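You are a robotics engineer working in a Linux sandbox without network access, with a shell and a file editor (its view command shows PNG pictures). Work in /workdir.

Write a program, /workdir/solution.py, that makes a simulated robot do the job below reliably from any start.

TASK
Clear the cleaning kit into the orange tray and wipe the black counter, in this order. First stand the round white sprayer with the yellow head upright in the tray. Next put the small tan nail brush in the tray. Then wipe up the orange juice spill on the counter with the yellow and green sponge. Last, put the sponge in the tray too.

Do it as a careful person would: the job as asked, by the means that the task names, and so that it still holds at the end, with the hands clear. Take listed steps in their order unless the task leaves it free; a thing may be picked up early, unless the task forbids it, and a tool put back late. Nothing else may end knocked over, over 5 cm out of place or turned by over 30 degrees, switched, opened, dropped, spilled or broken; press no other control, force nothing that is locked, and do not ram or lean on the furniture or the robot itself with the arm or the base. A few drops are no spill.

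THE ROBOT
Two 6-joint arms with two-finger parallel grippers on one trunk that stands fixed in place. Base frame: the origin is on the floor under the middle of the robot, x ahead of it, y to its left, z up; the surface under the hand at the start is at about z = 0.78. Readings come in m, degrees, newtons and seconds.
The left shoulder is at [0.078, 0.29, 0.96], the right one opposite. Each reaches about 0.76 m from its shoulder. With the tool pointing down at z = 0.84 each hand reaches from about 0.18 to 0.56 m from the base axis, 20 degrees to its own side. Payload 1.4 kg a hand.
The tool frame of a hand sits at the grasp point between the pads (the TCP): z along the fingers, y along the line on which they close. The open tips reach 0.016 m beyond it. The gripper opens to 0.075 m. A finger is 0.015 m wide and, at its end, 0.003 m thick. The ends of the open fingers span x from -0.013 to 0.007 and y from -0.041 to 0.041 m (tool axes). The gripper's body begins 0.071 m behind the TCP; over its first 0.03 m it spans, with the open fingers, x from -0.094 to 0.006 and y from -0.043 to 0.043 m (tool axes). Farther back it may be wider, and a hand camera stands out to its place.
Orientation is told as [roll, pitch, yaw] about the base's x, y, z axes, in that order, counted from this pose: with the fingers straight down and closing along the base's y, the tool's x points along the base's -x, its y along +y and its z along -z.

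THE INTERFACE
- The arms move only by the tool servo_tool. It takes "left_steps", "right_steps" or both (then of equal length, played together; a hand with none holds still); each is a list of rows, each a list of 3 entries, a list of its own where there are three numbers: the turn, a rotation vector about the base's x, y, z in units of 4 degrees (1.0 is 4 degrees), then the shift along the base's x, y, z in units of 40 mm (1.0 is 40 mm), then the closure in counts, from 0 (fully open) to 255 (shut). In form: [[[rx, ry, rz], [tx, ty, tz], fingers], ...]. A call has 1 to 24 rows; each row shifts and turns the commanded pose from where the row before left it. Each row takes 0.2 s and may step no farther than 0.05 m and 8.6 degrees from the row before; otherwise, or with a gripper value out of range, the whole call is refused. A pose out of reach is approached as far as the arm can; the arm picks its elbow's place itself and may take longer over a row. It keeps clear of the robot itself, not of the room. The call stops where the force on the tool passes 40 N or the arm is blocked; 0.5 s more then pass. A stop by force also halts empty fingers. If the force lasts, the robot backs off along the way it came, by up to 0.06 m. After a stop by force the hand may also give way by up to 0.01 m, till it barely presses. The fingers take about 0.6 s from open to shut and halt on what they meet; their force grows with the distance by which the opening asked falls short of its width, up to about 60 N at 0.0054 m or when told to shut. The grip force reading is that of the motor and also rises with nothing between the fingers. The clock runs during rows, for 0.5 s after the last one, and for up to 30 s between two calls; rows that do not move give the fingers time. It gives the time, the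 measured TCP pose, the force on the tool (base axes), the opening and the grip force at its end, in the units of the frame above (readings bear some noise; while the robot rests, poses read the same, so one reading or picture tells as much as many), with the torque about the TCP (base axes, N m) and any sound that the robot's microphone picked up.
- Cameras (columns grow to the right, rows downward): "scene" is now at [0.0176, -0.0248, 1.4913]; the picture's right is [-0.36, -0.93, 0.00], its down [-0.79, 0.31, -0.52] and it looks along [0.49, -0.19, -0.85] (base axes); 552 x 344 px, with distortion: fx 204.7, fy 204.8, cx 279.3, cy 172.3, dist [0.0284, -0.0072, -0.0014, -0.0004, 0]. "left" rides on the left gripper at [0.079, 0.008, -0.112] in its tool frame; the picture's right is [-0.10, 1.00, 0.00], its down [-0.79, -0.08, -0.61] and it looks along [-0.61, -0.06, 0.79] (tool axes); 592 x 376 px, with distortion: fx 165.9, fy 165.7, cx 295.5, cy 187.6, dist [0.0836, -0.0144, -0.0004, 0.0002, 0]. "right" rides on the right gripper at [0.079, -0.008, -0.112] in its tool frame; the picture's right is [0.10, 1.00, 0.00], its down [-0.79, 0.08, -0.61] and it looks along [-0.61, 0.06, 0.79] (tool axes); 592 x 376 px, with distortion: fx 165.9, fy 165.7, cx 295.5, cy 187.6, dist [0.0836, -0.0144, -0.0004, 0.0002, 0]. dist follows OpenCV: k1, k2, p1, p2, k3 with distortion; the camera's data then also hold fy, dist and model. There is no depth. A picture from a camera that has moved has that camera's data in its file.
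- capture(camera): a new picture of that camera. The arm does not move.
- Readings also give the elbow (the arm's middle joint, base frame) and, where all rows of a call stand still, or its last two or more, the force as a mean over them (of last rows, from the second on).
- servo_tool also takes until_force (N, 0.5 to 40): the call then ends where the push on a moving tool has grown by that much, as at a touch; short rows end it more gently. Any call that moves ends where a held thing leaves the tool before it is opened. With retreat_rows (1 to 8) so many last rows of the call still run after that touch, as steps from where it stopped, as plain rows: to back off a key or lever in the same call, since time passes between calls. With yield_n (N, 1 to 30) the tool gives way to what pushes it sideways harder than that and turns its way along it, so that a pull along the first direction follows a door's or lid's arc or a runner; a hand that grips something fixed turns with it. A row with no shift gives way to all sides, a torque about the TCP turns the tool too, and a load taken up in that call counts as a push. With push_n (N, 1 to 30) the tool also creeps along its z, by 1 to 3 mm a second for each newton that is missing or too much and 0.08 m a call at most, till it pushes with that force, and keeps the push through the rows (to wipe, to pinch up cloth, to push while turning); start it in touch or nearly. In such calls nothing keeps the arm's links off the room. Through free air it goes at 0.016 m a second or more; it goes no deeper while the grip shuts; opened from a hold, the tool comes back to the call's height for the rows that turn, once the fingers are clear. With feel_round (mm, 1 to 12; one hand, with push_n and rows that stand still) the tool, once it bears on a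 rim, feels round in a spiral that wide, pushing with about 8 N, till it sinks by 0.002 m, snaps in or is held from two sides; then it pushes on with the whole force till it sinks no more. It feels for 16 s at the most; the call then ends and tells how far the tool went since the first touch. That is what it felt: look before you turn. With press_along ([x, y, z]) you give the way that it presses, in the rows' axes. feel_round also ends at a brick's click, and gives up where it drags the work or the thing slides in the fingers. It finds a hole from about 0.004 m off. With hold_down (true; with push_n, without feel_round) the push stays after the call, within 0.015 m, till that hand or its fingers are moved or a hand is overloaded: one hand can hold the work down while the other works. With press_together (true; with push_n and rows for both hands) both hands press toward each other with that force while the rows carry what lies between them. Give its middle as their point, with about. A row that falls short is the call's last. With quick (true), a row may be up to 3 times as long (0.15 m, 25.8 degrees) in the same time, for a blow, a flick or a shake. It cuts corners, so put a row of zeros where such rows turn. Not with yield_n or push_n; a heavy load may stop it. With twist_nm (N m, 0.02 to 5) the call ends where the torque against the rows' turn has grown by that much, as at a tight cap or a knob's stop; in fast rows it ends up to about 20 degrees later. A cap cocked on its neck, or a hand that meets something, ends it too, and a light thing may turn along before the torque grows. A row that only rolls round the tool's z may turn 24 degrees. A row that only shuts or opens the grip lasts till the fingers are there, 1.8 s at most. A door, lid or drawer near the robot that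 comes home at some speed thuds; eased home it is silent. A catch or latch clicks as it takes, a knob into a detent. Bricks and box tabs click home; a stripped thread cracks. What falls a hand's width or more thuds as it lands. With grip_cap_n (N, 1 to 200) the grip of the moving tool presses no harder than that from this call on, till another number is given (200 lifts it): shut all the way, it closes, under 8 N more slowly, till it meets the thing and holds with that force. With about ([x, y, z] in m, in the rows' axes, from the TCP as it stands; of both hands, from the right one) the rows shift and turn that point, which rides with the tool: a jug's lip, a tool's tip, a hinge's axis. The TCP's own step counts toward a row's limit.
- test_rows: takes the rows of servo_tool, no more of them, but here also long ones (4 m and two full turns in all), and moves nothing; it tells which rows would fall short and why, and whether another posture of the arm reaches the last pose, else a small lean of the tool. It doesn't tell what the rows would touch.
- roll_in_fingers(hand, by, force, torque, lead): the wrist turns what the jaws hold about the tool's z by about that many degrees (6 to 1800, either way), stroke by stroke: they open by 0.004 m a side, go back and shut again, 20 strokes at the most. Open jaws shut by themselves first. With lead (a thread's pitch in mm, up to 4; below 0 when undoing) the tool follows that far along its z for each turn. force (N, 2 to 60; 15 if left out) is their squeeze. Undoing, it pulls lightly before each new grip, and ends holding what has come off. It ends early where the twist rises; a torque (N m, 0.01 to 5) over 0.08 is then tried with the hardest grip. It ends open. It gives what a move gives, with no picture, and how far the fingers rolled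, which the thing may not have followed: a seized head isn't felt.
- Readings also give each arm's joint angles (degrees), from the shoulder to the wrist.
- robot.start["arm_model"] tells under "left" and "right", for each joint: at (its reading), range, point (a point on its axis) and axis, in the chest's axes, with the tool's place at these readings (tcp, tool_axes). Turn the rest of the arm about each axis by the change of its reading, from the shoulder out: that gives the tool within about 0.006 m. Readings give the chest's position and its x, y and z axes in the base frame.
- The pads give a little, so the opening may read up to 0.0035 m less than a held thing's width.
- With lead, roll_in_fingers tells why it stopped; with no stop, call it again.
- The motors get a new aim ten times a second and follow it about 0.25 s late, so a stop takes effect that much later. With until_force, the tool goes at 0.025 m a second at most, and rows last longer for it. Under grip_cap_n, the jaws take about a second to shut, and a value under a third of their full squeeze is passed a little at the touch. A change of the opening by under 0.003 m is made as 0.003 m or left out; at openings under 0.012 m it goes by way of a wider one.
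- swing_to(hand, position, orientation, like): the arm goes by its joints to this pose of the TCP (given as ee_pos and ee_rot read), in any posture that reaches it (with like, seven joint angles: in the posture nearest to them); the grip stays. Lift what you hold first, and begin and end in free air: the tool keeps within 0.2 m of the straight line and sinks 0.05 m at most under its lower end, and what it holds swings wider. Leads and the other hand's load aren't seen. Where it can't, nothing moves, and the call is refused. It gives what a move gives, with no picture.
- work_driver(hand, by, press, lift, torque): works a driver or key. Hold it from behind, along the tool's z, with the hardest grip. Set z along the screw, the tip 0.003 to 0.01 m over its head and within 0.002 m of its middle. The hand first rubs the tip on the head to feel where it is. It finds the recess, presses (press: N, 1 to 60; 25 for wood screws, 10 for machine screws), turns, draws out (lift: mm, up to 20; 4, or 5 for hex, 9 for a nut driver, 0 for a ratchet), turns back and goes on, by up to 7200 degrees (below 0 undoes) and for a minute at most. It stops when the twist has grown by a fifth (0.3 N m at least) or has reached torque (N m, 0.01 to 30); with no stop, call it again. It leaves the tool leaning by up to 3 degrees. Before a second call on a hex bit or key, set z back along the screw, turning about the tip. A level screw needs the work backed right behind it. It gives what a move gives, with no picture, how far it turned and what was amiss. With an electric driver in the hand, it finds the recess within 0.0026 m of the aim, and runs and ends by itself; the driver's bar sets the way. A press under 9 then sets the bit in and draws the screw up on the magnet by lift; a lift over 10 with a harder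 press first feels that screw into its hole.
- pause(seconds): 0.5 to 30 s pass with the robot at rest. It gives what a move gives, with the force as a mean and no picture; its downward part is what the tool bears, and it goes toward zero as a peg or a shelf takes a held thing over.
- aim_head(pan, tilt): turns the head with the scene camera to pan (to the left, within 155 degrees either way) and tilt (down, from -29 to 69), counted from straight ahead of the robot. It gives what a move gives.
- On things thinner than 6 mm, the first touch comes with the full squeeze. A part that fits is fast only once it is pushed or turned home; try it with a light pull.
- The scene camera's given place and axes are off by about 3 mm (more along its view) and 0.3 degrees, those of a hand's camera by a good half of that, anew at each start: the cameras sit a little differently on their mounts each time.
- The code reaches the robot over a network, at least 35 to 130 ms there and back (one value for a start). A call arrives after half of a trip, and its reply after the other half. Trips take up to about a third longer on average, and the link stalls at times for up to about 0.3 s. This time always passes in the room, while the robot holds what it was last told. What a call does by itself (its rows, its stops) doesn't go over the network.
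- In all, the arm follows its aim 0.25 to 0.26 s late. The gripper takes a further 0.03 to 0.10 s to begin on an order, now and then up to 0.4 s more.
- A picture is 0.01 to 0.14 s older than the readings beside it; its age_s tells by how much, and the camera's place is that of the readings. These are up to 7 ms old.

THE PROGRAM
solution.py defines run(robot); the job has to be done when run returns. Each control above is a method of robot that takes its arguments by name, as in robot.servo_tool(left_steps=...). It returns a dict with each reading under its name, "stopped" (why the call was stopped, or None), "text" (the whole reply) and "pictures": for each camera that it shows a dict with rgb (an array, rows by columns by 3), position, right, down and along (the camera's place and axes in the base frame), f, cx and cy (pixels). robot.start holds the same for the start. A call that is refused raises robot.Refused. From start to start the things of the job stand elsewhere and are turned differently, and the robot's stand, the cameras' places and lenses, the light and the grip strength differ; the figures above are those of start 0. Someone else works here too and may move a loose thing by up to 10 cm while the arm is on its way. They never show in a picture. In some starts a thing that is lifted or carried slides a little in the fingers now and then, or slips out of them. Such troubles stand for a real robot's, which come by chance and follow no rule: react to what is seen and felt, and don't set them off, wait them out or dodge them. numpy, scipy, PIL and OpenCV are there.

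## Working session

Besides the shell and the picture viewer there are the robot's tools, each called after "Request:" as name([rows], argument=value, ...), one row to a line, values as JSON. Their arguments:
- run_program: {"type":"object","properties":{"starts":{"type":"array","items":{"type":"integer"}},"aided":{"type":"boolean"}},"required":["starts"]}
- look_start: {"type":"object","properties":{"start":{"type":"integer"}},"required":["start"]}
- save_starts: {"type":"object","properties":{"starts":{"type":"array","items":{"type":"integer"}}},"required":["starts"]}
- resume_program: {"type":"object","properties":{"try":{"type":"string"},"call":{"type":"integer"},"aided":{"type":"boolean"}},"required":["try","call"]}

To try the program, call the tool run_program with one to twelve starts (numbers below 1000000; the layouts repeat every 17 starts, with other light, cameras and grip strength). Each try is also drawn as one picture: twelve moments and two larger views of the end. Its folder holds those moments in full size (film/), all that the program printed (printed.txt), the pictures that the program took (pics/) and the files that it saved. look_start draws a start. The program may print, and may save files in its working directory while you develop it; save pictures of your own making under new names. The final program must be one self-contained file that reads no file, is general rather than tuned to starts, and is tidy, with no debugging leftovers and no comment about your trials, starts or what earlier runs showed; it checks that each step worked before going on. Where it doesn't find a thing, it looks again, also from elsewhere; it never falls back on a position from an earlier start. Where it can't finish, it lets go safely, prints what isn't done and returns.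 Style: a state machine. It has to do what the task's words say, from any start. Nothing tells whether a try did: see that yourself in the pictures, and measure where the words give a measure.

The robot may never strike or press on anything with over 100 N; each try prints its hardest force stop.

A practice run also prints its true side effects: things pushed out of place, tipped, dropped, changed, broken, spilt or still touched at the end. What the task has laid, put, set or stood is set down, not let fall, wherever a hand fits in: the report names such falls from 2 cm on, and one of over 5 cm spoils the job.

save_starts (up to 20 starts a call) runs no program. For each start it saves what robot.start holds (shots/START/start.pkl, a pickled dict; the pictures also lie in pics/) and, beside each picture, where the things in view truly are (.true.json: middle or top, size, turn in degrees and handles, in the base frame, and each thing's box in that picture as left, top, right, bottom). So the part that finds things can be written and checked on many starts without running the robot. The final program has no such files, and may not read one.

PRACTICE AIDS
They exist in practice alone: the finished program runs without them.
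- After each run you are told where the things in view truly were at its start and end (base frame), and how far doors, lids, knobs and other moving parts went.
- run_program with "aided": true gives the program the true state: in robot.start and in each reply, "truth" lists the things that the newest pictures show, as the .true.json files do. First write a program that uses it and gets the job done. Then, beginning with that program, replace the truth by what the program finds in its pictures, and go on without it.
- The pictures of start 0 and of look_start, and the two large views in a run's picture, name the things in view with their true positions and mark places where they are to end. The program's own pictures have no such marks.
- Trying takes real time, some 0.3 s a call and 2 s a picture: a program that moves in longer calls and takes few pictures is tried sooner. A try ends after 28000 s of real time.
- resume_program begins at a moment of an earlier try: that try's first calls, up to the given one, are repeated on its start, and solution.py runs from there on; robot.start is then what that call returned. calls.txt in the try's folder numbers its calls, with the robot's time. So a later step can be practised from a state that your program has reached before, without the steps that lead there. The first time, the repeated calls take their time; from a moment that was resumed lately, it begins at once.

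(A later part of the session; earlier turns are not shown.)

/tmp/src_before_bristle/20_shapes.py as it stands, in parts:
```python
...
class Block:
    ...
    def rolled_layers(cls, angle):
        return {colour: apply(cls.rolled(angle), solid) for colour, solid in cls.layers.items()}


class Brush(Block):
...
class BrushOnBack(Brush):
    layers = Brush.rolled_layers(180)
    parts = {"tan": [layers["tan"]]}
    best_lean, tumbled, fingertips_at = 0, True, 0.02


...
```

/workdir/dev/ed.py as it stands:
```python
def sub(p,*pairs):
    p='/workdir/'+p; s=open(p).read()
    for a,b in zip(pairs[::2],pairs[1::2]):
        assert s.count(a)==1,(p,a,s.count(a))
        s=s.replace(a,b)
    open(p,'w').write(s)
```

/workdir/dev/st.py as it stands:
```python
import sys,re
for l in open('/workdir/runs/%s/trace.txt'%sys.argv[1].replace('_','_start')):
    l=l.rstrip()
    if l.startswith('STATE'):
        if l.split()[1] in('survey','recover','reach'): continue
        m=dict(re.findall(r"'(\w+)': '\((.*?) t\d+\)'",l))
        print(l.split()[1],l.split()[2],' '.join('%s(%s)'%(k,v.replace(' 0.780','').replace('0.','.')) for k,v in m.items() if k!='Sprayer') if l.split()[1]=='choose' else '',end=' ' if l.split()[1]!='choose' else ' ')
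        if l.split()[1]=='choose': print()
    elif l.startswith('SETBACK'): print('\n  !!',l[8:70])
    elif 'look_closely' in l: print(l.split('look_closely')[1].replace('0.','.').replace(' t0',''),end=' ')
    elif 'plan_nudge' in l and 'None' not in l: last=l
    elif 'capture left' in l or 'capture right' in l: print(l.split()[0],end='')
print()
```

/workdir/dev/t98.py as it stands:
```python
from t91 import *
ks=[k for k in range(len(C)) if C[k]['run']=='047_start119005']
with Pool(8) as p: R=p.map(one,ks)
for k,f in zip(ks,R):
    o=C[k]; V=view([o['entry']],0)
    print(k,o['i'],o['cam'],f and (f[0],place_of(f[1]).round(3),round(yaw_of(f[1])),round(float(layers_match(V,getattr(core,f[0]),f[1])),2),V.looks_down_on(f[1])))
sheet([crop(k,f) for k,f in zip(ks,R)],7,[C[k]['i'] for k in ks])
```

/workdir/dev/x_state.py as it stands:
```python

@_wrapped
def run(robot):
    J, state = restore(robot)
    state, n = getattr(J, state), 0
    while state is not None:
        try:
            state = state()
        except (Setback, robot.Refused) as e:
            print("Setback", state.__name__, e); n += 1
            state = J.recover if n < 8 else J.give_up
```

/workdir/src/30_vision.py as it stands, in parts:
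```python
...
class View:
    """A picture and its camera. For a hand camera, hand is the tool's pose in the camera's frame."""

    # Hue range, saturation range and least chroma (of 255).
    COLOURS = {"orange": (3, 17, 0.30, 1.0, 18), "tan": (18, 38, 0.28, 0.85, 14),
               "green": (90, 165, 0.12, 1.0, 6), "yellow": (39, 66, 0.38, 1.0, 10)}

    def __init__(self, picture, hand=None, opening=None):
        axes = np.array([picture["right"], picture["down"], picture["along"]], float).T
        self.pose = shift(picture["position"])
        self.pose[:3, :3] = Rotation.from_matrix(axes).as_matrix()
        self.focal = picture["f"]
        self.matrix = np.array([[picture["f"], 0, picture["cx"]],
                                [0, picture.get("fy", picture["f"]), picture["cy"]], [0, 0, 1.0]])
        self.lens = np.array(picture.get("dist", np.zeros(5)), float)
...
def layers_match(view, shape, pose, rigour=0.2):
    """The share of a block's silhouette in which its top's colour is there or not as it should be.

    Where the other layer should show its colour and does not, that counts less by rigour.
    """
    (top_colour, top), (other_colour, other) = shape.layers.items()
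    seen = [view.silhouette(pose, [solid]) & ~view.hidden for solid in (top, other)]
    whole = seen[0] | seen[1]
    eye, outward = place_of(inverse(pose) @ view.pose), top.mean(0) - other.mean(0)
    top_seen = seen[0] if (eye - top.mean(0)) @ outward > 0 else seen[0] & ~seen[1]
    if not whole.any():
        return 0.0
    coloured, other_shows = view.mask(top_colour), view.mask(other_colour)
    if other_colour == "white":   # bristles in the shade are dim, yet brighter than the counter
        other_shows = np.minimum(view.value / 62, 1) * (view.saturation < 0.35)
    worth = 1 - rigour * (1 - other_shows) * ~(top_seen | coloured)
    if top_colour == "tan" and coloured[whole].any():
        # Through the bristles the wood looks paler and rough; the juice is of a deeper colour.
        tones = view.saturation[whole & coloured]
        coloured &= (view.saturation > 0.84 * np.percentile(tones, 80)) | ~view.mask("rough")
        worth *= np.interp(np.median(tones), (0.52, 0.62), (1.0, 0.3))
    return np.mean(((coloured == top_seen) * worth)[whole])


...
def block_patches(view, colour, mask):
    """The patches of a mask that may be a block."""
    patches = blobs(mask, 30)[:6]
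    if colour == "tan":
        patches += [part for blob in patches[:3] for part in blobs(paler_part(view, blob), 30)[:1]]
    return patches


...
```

View /workdir/viz/a.png

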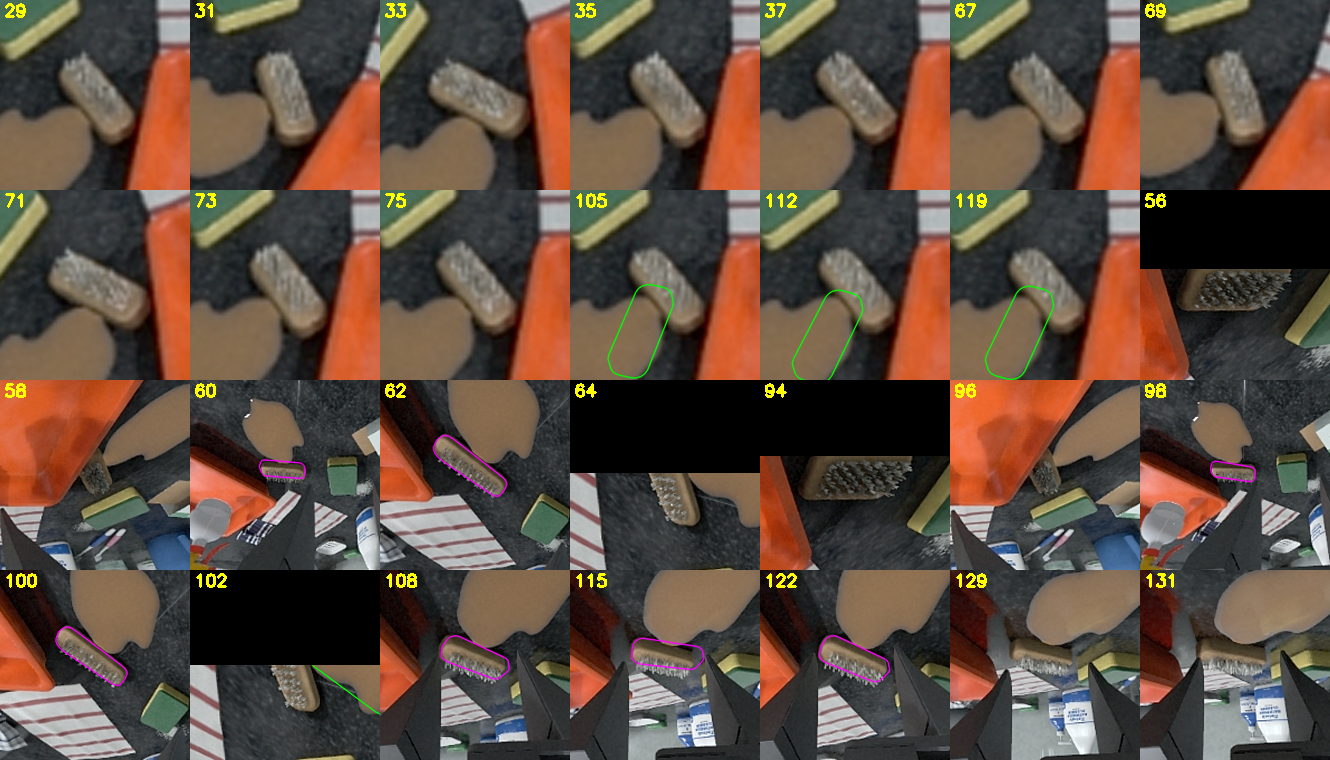

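```bash
cd /workdir/dev && python3 - <<'E'
from ed import sub
sub('src/30_vision.py',
'''               "green": (90, 165, 0.12, 1.0, 6), "yellow": (39, 66, 0.38, 1.0, 10)}
''','''               "pale tan": (18, 38, 0.14, 0.85, 14), "green": (90, 165, 0.12, 1.0, 6),
               "yellow": (39, 66, 0.38, 1.0, 10)}
''',
'''    if colour == "tan":
        patches +=''','''    if "tan" in colour:
        patches +=''',
'(0.52, 0.62), (1.0, 0.3))','(0.51, 0.59), (1.0, 0.35))')
sub('src/20_shapes.py',
'''    layers = Brush.rolled_layers(180)
    parts = {"tan": [layers["tan"]]}
''','''    layers = Brush.rolled_layers(180)
    parts = {"pale tan": [layers["tan"]]}   # the wood is seen through the bristles
''')
E
python3 build.py core; python3 t98.py;  python3 t84.py > /tmp/t84_after.txt; grep Brush /tmp/t84_after.txt | cut -c1-170
```

```text
355 29 scene ('BrushOnBack', array([0.518, 0.113, 0.78 ]), -145, 0.91, np.True_)
356 31 scene ('BrushOnBack', array([0.52 , 0.114, 0.78 ]), 36, 0.92, np.True_)
357 33 scene ('BrushOnBack', array([0.528, 0.121, 0.78 ]), 35, 0.8, np.True_)
358 35 scene ('BrushOnBack', array([0.518, 0.113, 0.78 ]), -145, 0.89, np.True_)
359 37 scene ('BrushOnBack', array([0.519, 0.113, 0.78 ]), 37, 0.86, np.True_)
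360 67 scene None
361 69 scene ('BrushOnBack', array([0.518, 0.113, 0.78 ]), 35, 0.9, np.True_)
362 71 scene None
363 73 scene ('BrushOnBack', array([0.519, 0.113, 0.78 ]), 36, 0.93, np.True_)
364 75 scene None
365 105 scene None
366 112 scene None
367 119 scene ('BrushOnBack', array([0.517, 0.113, 0.78 ]), 36, 0.91, np.True_)
368 56 left None
369 58 left None
370 60 left ('BrushOnBack', array([0.504, 0.111, 0.78 ]), -147, 0.78, np.True_)
371 62 left ('BrushOnBack', array([0.505, 0.109, 0.78 ]), 36, 0.87, np.True_)
372 64 left None
373 94 left None
374 96 left None
375 98 left ('BrushOnBack', array([0.503, 0.112, 0.78 ]), -159, 0.75, np.True_)
376 100 left ('BrushOnBack', array([0.506, 0.109, 0.78 ]), 37, 0.88, np.True_)
377 102 left None
378 108 left ('BrushOnBack', array([0.511, 0.114, 0.78 ]), -143, 0.81, np.True_)
379 115 left ('BrushOnBack', array([0.503, 0.12 , 0.78 ]), 50, 0.78, np.False_)
380 122 left ('BrushOnBack', array([0.511, 0.112, 0.78 ]), 37, 0.87, np.True_)
381 129 left ('BrushOnBack', array([0.502, 0.123, 0.78 ]), 48, 0.66, np.False_)
382 131 left None
023_3003 8 l BrushOnBack  | Brush 0.60 (0.331 0.294 y12) | BrushOnSide None | BrushOnBack 0.49 (0.332 0.290 y12)
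023_3003 11 l BrushOnBack  | Brush None | BrushOnSide None | BrushOnBack 0.89 (0.327 0.294 y13)
023_3003 14 l BrushOnBack  | Brush None | BrushOnSide None | BrushOnBack 0.85 (0.329 0.294 y12)
023_3003 17 l BrushOnBack  | Brush None | BrushOnSide None | BrushOnBack 0.89 (0.327 0.293 y12)
023_3003 21 s BrushOnSide  | Brush None | BrushOnSide 0.51 (0.329 0.294 y-174) | BrushOnBack 0.89 (0.333 0.291 y13)
023_3003 24 l BrushOnBack  | Brush None | BrushOnSide None | BrushOnBack 0.83 (0.329 0.294 y12)
023_3003 27 l BrushOnBack  | Brush None | BrushOnSide None | BrushOnBack 0.91 (0.327 0.293 y-168)
023_3003 30 l BrushOnBack  | Brush None | BrushOnSide None | BrushOnBack 0.84 (0.328 0.294 y12)
023_3003 33 l BrushOnBack  | Brush None | BrushOnSide None | BrushOnBack 0.89 (0.327 0.293 y-168)
023_3003 37 s BrushOnSide  | Brush None | BrushOnSide 0.50 (0.329 0.295 y-174) | BrushOnBack 0.89 (0.333 0.291 y13)
023_3003 40 l BrushOnBack  | Brush None | BrushOnSide None | BrushOnBack 0.81 (0.329 0.293 y12)
023_3003 43 l BrushOnBack  | Brush None | BrushOnSide None | BrushOnBack 0.88 (0.327 0.293 y12)
023_3003 46 l BrushOnBack  | Brush None | BrushOnSide None | BrushOnBack 0.85 (0.328 0.294 y12)
023_3003 49 l BrushOnBack  | Brush None | BrushOnSide None | BrushOnBack 0.88 (0.327 0.293 y12)
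024_3003 5 s BrushOnBack  | Brush 0.29 (0.439 0.215 y127) | BrushOnSide 0.50 (0.329 0.295 y-174) | BrushOnBack 0.89 (0.333 0.291 y13)
024_3003 8 l BrushOnBack  | Brush None | BrushOnSide None | BrushOnBack 0.81 (0.329 0.293 y12)
024_3003 10 l BrushOnBack  | Brush None | BrushOnSide None | BrushOnBack 0.83 (0.329 0.294 y-168)
024_3003 37 s BrushOnBack  | Brush None | BrushOnSide 0.57 (0.354 0.241 y60) | BrushOnBack 0.88 (0.355 0.247 y56)
024_3003 40 l BrushOnBack  | Brush None | BrushOnSide None | BrushOnBack 0.85 (0.350 0.248 y55)
024_3003 42 l BrushOnBack  | Brush None | BrushOnSide None | BrushOnBack 0.87 (0.350 0.247 y56)
024_3003 70 s BrushOnSide  | Brush None | BrushOnSide 0.88 (0.352 0.246 y-69) | BrushOnBack 0.23 (0.359 0.251 y113)
024_3003 72 s BrushOnSide  | Brush 0.24 (0.434 0.204 y149) | BrushOnSide 0.88 (0.353 0.246 y-67) | BrushOnBack 0.21 (0.360 0.250 y113)
024_3003 74 s BrushOnSide  | Brush 0.29 (0.439 0.215 y123) | BrushOnSide 0.89 (0.350 0.247 y-67) | BrushOnBack 0.24 (0.358 0.252 y-67)
024_3003 76 s BrushOnSide  | Brush None | BrushOnSide 0.89 (0.352 0.247 y-67) | BrushOnBack 0.22 (0.359 0.252 y112)
024_3003 79 l BrushOnSide  | Brush None | BrushOnSide 0.86 (0.350 0.248 y-67) | BrushOnBack None
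024_3003 81 l BrushOnSide  | Brush 0.30 (0.434 0.237 y118) | BrushOnSide 0.86 (0.349 0.248 y-67) | BrushOnBack None
025_3003 5 s BrushOnBack  | Brush 0.29 (0.439 0.215 y127) | BrushOnSide 0.50 (0.329 0.295 y-174) | BrushOnBack 0.89 (0.333 0.291 y13)
025_3003 8 l BrushOnBack  | Brush None | BrushOnSide None | BrushOnBack 0.83 (0.329 0.293 y12)
025_3003 10 l BrushOnBack  | Brush None | BrushOnSide None | BrushOnBack 0.84 (0.329 0.294 y12)
025_3003 33 s BrushOnSide  | Brush None | BrushOnSide 0.85 (0.442 0.374 y-109) | BrushOnBack None
025_3003 36 l BrushOnSide  | Brush 0.31 (0.407 0.248 y-155) | BrushOnSide 0.90 (0.437 0.375 y-107) | BrushOnBack None
025_3003 39 l BrushOnSide  | Brush None | BrushOnSide 0.92 (0.438 0.375 y-106) | BrushOnBack None
025_3003 43 s BrushOnSide  | Brush None | BrushOnSide 0.83 (0.442 0.374 y-105) | BrushOnBack None
025_3003 46 l BrushOnSide  | Brush None | BrushOnSide 0.91 (0.438 0.375 y-107) | BrushOnBack None
025_3003 49 l BrushOnSide  | Brush None | BrushOnSide 0.92 (0.438 0.374 y-106) | BrushOnBack None
025_3003 53 s BrushOnSide  | Brush None | BrushOnSide 0.76 (0.444 0.374 y-102) | BrushOnBack None
025_3003 56 l BrushOnSide  | Brush None | BrushOnSide 0.91 (0.437 0.375 y-107) | BrushOnBack None
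025_3003 59 l BrushOnSide  | Brush None | BrushOnSide 0.91 (0.438 0.374 y-106) | BrushOnBack None
026_3003 5 s BrushOnBack  | Brush 0.29 (0.439 0.215 y127) | BrushOnSide 0.50 (0.329 0.295 y-174) | BrushOnBack 0.89 (0.333 0.291 y13)
026_3003 8 l BrushOnBack  | Brush None | BrushOnSide None | BrushOnBack 0.85 (0.329 0.293 y12)
026_3003 10 l BrushOnBack  | Brush None | BrushOnSide None | BrushOnBack 0.84 (0.329 0.294 y-168)
026_3003 35 s BrushOnSide  | Brush None | BrushOnSide 0.84 (0.459 0.335 y-110) | BrushOnBack None
026_3003 38 l BrushOnSide  | Brush None | BrushOnSide 0.91 (0.455 0.337 y-107) | BrushOnBack None
026_3003 40 l BrushOnSide  | Brush None | BrushOnSide 0.90 (0.454 0.338 y-107) | BrushOnBack None
```

View /workdir/viz/a.png

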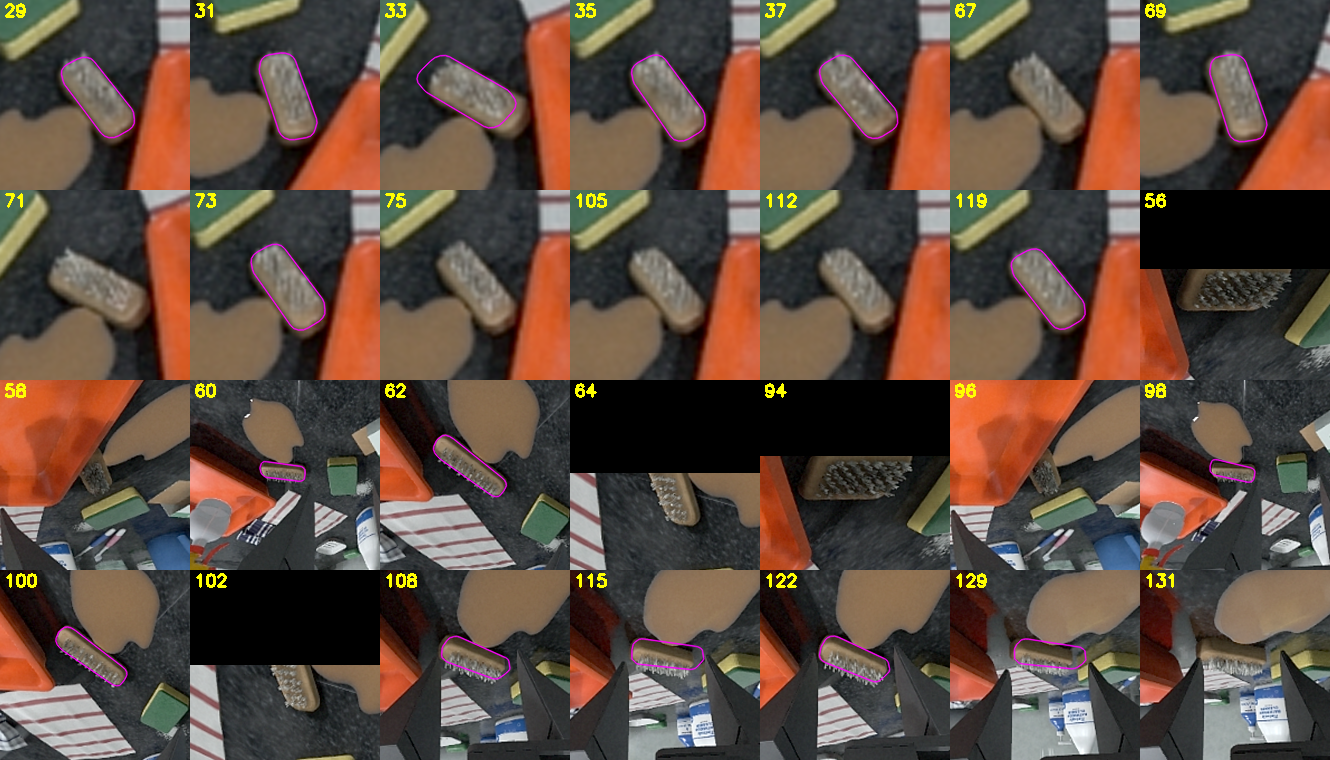

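```bash
cd /workdir/dev && python3 t91.py new3 | head -18; python3 t82.py c; python3 t42.py 037 039 045; cd .. && python3 dev/mk.py 046_119005 70 dev/x_state.py | cut -c1-40
```

```text
('l', 'Brush', 'far') 7
('l', 'Brush', 'none') 5
('l', 'Brush', 'off') 12
('l', 'Brush', 'ok') 209
('l', 'BrushOnBack', 'far') 3
('l', 'BrushOnBack', 'none') 8
('l', 'BrushOnBack', 'off') 6
('l', 'BrushOnBack', 'ok') 2
('l', 'BrushOnBack', 'shape') 1
('l', 'BrushOnSide', 'ok') 33
('s', 'Brush', 'off') 1
('s', 'Brush', 'ok') 53
('s', 'BrushOnBack', 'none') 5
('s', 'BrushOnBack', 'off') 1
('s', 'BrushOnBack', 'ok') 7
('s', 'BrushOnSide', 'far') 2
('s', 'BrushOnSide', 'none') 1
('s', 'BrushOnSide', 'ok') 3
scene Counter({'Brush': 42, 'Sponge': 15, 'BrushOnSide': 1})
[143]
hand Counter({'Brush': 57, 'Sponge': 30, None: 7, 'BrushOnBack': 5})
[6, 7, 15, 21, 23, 52, 54, 70, 71, 88, 89, 116]
('Brush', 'left', False) 80 bad 1 [0.74 0.84 0.93]
('Brush', 'scene', False) 96 bad 1 [0.59 0.79 0.93]
('Brush', 'scene', True) 81 bad 0 [0.34 0.51 0.77]
('Sponge', 'left', False) 86 bad 0 [0.79 0.89 0.92]
('Sponge', 'scene', False) 146 bad 0 [0.81 0.85 0.88]
('Sponge', 'scene', True) 35 bad 0 [0.67 0.69 0.74]
[('Brush', np.float32(0.59), '045_start108004', 68, 'Brush'), ('Brush', np.float32(0.63), '045_start108004', 79, 'Brush'), ('Brush', -1, '045_start108004', 220, None), ('Brush', np.float32(0.69), '045_start108004', 222, 'Brush'), ('Brush', -1, '045_start108004', 225, None)]
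state survey [(0, 'survey'), (4, 'choose
```

Request:
resume_program(try="046_start119005", call=70)

```text
start 119005: the program ran to its end; ended at 260 s after 113 calls; force stops 0; side effects: none; picture: runs/048_start119005/film.png
truly, at the start (base frame, m): water sprayer middle [0.41, -0.32, 0.851], turned -90.0 degrees; tray top [0.414, -0.068, 0.784], turned -98.0 degrees; nail brush middle [0.328, 0.16, 0.797], turned -142.0 degrees; sponge middle [0.618, 0.197, 0.796]; red trigger middle [0.41, -0.281, 0.924], turned to -0.0 degrees (shut 0.0, open 20.0); yellow spray head middle [0.41, -0.304, 0.88], turned -90.0 degrees; orange tray middle [0.414, -0.068, 0.809], turned -98.0 degrees; checked cloth middle [0.628, -0.234, 0.792], its own corners [[0.675, -0.173, 0.781], [0.551, -0.145, 0.781], [0.556, -0.331, 0.781], [0.668, -0.293, 0.781]], 52% lying open; empty soap carton middle [0.606, 0.334, 0.797], turned -104.0 degrees; red-striped cloth middle [0.665, -0.035, 0.781], its own corners [[0.554, 0.054, 0.782], [0.565, -0.139, 0.782], [0.775, -0.12, 0.781], [0.762, 0.07, 0.782]], 97% lying open; top counter drawer middle [0.504, 0.315, 0.63], slid to 0.0 (shut 0.0, open 0.42)
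truly, at the end (base frame, m): water sprayer middle [0.438, -0.138, 0.855], turned -146.0 degrees; tray top [0.41, -0.071, 0.784], turned -96.0 degrees; nail brush middle [0.461, -0.023, 0.801], turned 85.0 degrees; sponge middle [0.382, -0.044, 0.8]; yellow spray head middle [0.451, -0.129, 0.884], turned -146.0 degrees; red trigger middle [0.47, -0.116, 0.928], turned to -0.0 degrees (shut 0.0, open 20.0); laundry capsule middle [0.591, 0.483, 0.794], turned 4.0 degrees; laundry capsule middle [0.589, 0.526, 0.794], turned -2.0 degrees
truly, parts that move: red trigger turns from 0 (shut) to 20 (open) degrees: -0 at the start, -0 to -0 on the way, -0 at the end; top counter drawer slides from 0 (shut) to 420 (open) mm: 0 at the start, 0 to 0 on the way, 0 at the end; bathroom cleaner trigger turns from 0 (shut) to 20 (open) degrees: -0 at the start, -0 to -0 on the way, -0 at the end; left cupboard door turns from 0 (shut) to 100 (open) degrees: 0 at the start, 0 to 0 on the way, 0 at the end
Setback survey the left hand finds no free way
Done: the counter is wiped and the kit is in the tray.
```

```bash
cd /workdir && python3 dev/st.py 048_119005 | head -150 && wc -l src/*
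```

```text
#2#3choose Brush Tray(.419 -.072 y82) Brush(.441 .209 y22) Sponge(.625 .195 y136) 
#9 BrushOnSide(.444 .198 .780 y34) #12 BrushOnSide(.445 .198 .780 y34) grasp BrushOnSide  #14 BrushOnSide(.446 .196 .780 y35) #20#23set_aside BrushOnSide  #27#29
  !! the left hand finds no free way
choose BrushOnSide Tray(.416 -.075 y84) Brush(.438 .258 y121) Sponge(.625 .195 y136) 
#39 Brush(.435 .251 .776 y119) grasp Brush  #41 Brush(.437 .251 .777 y119) #49#52stow Brush  #54#57#59choose Brush Tray(.416 -.075 y84) Brush(.470 -.027 .784 y84) Sponge(.625 .195 y136) 
#67 Sponge(.619 .194 .781 y136) grasp Sponge  #70 Sponge(.620 .193 .781 y136) #76#79wipe Sponge  #83#87#91#95inspect Sponge  stow Sponge  #100#103#105#110choose Sponge Tray(.416 -.075 y84) Brush(.471 -.027 .784 y85) Sponge(.389 -.047 .784 y84) 
finish Sponge  
  164 src/10_geometry.py
  180 src/20_shapes.py
  518 src/30_vision.py
  234 src/40_arm.py
  351 src/50_plans.py
  414 src/60_job.py
 1861 total
```

```bash
cd /workdir && cat src/40_arm.py
```

```text
# ---------------------------------------------------------------- arms

STAND = (-0.3, -0.5, 0.0), (0.162, 0.5, 0.86)   # a box round the robot's own stand


class Arm:
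    """One arm. Poses are the hand's true ones: the readings corrected by calibrate()."""

    SHOULDER, UPPER, FORE, KINK, WRIST = 0.02, 0.264, 0.25224, 13.76, 0.074
    TOOL = shift([0.044, 0, 0.1663])
    # Joint ranges; the elbow's ends short of being stretched.
    LOW = np.array([-148.0, -88, 26, -88, 2, -118])
    HIGH = np.array([173.0, 118, 175, 88, 178, 118])
    # By how much friction makes each joint trail its command.
    LAG = np.array([0.17, 0.6, 0.3, 0.24, 0.25, 0.25])
    WRIST_MOTOR = apply(about(Y, -90), lathe((0.04, -0.03), (0.04, 0.03), (0.04, 0.092))[::2])

    def __init__(self, robot, side):
        self.robot, self.side = robot, side
        self.sign = 1 if side == "right" else -1
        self.base = shift(np.add(robot.start["chest position"], [0.06, -0.3 * self.sign, 0]))
        self.joint_error, self.base_error = np.zeros(6), np.zeros(3)
        self.lead, self.closure = np.zeros(6), 0
        self.load = self.held = None
        self.calibrated = False
        self.take_readings(robot.start)
        self.mount = inverse(self.read_pose) @ View(robot.start["pictures"][side]).pose

    def take_readings(self, reply):
        self.read_pose = shift(reply[self.side + "_ee_pos"])
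        rotation = Rotation.from_euler("xyz", reply[self.side + "_ee_rot"], degrees=True)
        self.read_pose[:3, :3] = rotation.as_matrix() * [-1, 1, -1]
        self.opening = reply[self.side + "_opening"]
        self.grip_force = reply[self.side + "_grip_force"]

    def holds(self):
        return self.opening > 0.008 and self.grip_force > 2.0

    # Kinematics of the ideal arm.

    def frames(self, joints):
        """Poses of the shoulder, the elbow, the forearm's end, the wrist's middle and the tool."""
        q = np.moveaxis(joints, -1, 0)
        chain = [self.base @ about(Z, self.sign * q[0]) @ shift(X * self.SHOULDER)]
        for angle, length in ((q[1], self.UPPER), (q[2] - self.KINK, self.FORE),
                              (q[3] + self.KINK, self.WRIST)):
            chain.append(chain[-1] @ about(Y, angle) @ shift(Z * length))
        hand = about(X, self.sign * (q[4] - 90)) @ about(Z, self.sign * q[5]) @ self.TOOL
        return chain + [chain[-1] @ hand]

    def solve(self, tool):
        """Joints for a tool pose; a pose out of reach gives joints out of range."""
        local = inverse(self.base) @ tool @ inverse(self.TOOL)
        azimuth = np.degrees(np.arctan2(local[..., 1, 3], local[..., 0, 3]))
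        local = about(Z, -azimuth) @ local
        pitch = np.arctan2(local[..., 0, 2], local[..., 2, 2]) % (2 * np.pi)
        out = local[..., 0, 3] - self.WRIST * np.sin(pitch) - self.SHOULDER
        up = local[..., 2, 3] - self.WRIST * np.cos(pitch)
        bend = np.arccos(np.clip((out ** 2 + up ** 2 - self.UPPER ** 2 - self.FORE ** 2)
                                 / (2 * self.UPPER * self.FORE), -1, 1))
        upper = np.arctan2(out, up) - np.arctan2(self.FORE * np.sin(bend),
                                                 self.UPPER + self.FORE * np.cos(bend))
        pitch, upper, bend = np.degrees([pitch, upper, bend])
        hand = about(Y, -pitch) @ local
        swing = np.degrees(np.arctan2(-hand[..., 1, 2], hand[..., 2, 2]))
        spin = np.degrees(np.arctan2(-hand[..., 0, 1], hand[..., 0, 0]))
        return np.stack([self.sign * azimuth, upper, bend + self.KINK, pitch - upper - bend - self.KINK,
                         90 + self.sign * swing, self.sign * spin], -1)

    # Kinematics of the real arm.

    def joints_for(self, tool):
        return self.solve(shift(-self.base_error) @ tool)

    def pose_for(self, joints):
        return shift(self.base_error) @ self.frames(joints)[-1]

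    def joint_range(self):
        return self.LOW + np.maximum(self.joint_error, 0), self.HIGH + np.minimum(self.joint_error, 0)

    def margin(self, tool):
        """The least room that any joint has left at a tool pose; below zero it is out of reach."""
        joints, (low, high) = self.joints_for(tool), self.joint_range()
        return np.minimum(joints - low, high - joints).min(-1)

    def strain(self, tool):
        """By how much the elbow is too straight at a tool pose to guide the hand precisely."""
        return np.maximum(54 - self.joints_for(tool)[..., 2] + self.joint_error[2], 0)

    def clears_body(self, tool):
        """Whether, going by the readings, the hand and the forearm keep clear of the robot's body."""
        shoulder, _, forearm, _, hand = self.frames(self.joints_for(tool) - self.joint_error)
        points = apply(hand, np.vstack([Gripper.fingers(Gripper.widest), Gripper.body(Gripper.widest)]))
        from_shoulder = np.linalg.norm(points - place_of(shoulder)[..., None, :], axis=-1)
        hand_clear = np.all((from_shoulder > 0.066) & (box_distance(points, *STAND) > 0.012), -1)
        return hand_clear & ((forearm[..., 0, 3] > 0.21) | (forearm[..., 2, 3] > 1.0))

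    def nearest(self, tool, spare=3.0):
        """The joints within range that come nearest to a tool pose."""
        low, high = self.joint_range()
        return np.clip(self.joints_for(tool), low + spare, high - spare)

    def bearing(self, point):
        offset = point - place_of(self.base)
        return np.degrees(np.arctan2(offset[..., 1], offset[..., 0]))

    @property
    def pose(self):
        return self.pose_for(self.solve(self.read_pose) + self.joint_error)

    def skin(self, tool, opening):
        """Points on the hand and the wrist."""
        wrist = shift(self.base_error) @ self.frames(self.joints_for(tool))[-2]
        return np.concatenate([apply(tool, np.vstack([Gripper.fingers(opening), Gripper.body(opening)])),
                               apply(wrist, self.WRIST_MOTOR)], -2)

    def spine(self, tool):
        """Points along the middle of the arm and the hand."""
        chain = [place_of(frame) + self.base_error for frame in self.frames(self.joints_for(tool))]
        return np.stack([first + share * (last - first) for first, last in zip(chain, chain[1:])
                         for share in np.linspace(0.2, 1, 5)], -2)

    # Sight.

    def look(self):
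        """A view from the hand's camera, with the camera where it truly is."""
        picture = self.robot.capture(camera=self.side)["pictures"][self.side]
        view = View(picture, inverse(self.mount), self.opening)
        self.read_pose = view.pose @ inverse(self.mount)
        view.pose = self.pose @ self.mount
        return view

    def calibrate(self, sightings, tray):
        """Fit the arm's errors to sightings of the tray, each (view, pose as read, outline rays).

        Returns whether the fit explains what was seen.
        """
        read = np.stack([sighting[1] for sighting in sightings])
        joints = self.solve(read)

        def errors(x):
            """The readings are off mainly in orientation, so the base makes up for the place."""
            return x[:6], x[6:] + place_of(read - self.frames(joints + x[:6])[-1]).mean(0)

        def residuals(x):
            self.joint_error, self.base_error = errors(x)
            gaps = []
            for tool, (view, _, rays) in zip(self.pose_for(joints + x[:6]), sightings):
                view.pose = tool @ self.mount
                gaps.append(view.gaps(tray, Tray.parts["orange"], rays[::3]))
            return np.concatenate(gaps)

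        robust_fit(residuals, (0.6, 0.6, 0.6, 3, 3, 3, 0.008, 0.008, 0.005), (25, 10, 4, 1.5))
        self.calibrated = np.mean([outline_found(view, Tray, tray, "orange", rays)
                                   for view, _, rays in sightings]) > 0.7
        if not self.calibrated:
            self.joint_error, self.base_error = np.zeros(6), np.zeros(3)
        return self.calibrated

    # Motion.

    def play(self, rows, **options):
        reply = self.robot.servo_tool(**{self.side + "_steps": rows}, **options)
        self.take_readings(reply)
        if reply["stopped"]:
            self.lead = np.zeros(6)
        return reply["stopped"]

    def play_through(self, aims, **options):
        """Go through joint readings; returns why it stopped, if so, and the readings left.

        Each joint's command leads it by its lag. The rows count from where the hand is,
        so they also make up for what it missed before.
        """
        joints, leads = np.vstack([self.solve(self.read_pose), aims]), [self.lead]
        for aim, step in zip(aims, np.diff(joints, axis=0)):
            gain = np.interp(aim[2], (32, 48), (0, 7))   # a straight elbow's lag is erratic
            leads.append(np.clip(leads[-1] + gain * step, -self.LAG, self.LAG))
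        commands, self.lead = self.frames(joints + leads)[-1], leads[-1]
        rows, aim_of_row = [], []
        for k, (rotvec, offset) in enumerate(map(difference, commands, commands[1:])):
            count = 1 + int(max(np.linalg.norm(rotvec) / 8.0, np.linalg.norm(offset) / 0.045))
            rows += [[(rotvec / count / 4).tolist(), (offset / count / 0.04).tolist(), self.closure]] * count
            aim_of_row += [k] * count
        for first in range(0, len(rows), 24):
            stopped = self.play(rows[first:first + 24], **options)
            if stopped:
                row = re.search(r"row (\d+)", stopped)
                return stopped, aims[aim_of_row[first:][:int(row[1]) if row else 1][-1]:]
        return None, []

    def follow(self, path, **options):
        """Lead the hand along the poses, one a row; returns why it stopped early, if it did.

        A soft thing that gives in the fingers can be reported as lost; then the hand goes on.
        """
        aims = self.joints_for(np.asarray(path)) - self.joint_error
        for _ in range(6):
            stopped, aims = self.play_through(aims, **options)
            if not (stopped and "left the tool" in stopped and self.holds()):
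                break
        return stopped

    def move(self, goal, step=0.012, **options):
        return self.follow(between(self.pose, goal, step, 4.0), **options)

    def settle(self, goal):
        """Close the gap that the soft joints leave, above all in the way that the fingers close."""
        for _ in range(3):
            rotvec, offset = difference(np.eye(4), inverse(goal) @ self.pose)
            if np.all(np.abs(offset) < (0.004, 0.002, 0.003)) and np.linalg.norm(rotvec) < 2:
                break
            stopped = self.move(goal)
            if stopped:
                return stopped
        if differ(self.pose, goal, 0.015, 10):
            raise Setback(f"the {self.side} hand does not get where it should")
        return None

    def creep(self, start, goal):
        """Go along a straight way in short steps and get back onto it after each."""
        for station in [start, *between(start, goal, 0.009)]:
            stopped = self.settle(station)
            if stopped:
                return stopped
        return None

    def set_fingers(self, opening, rows=4, **options):
        self.closure = int(np.clip(round(255 * (1 - opening / Gripper.widest)), 0, 255))
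        return self.play([[[0, 0, 0], [0, 0, 0], self.closure]] * rows, **options)
```

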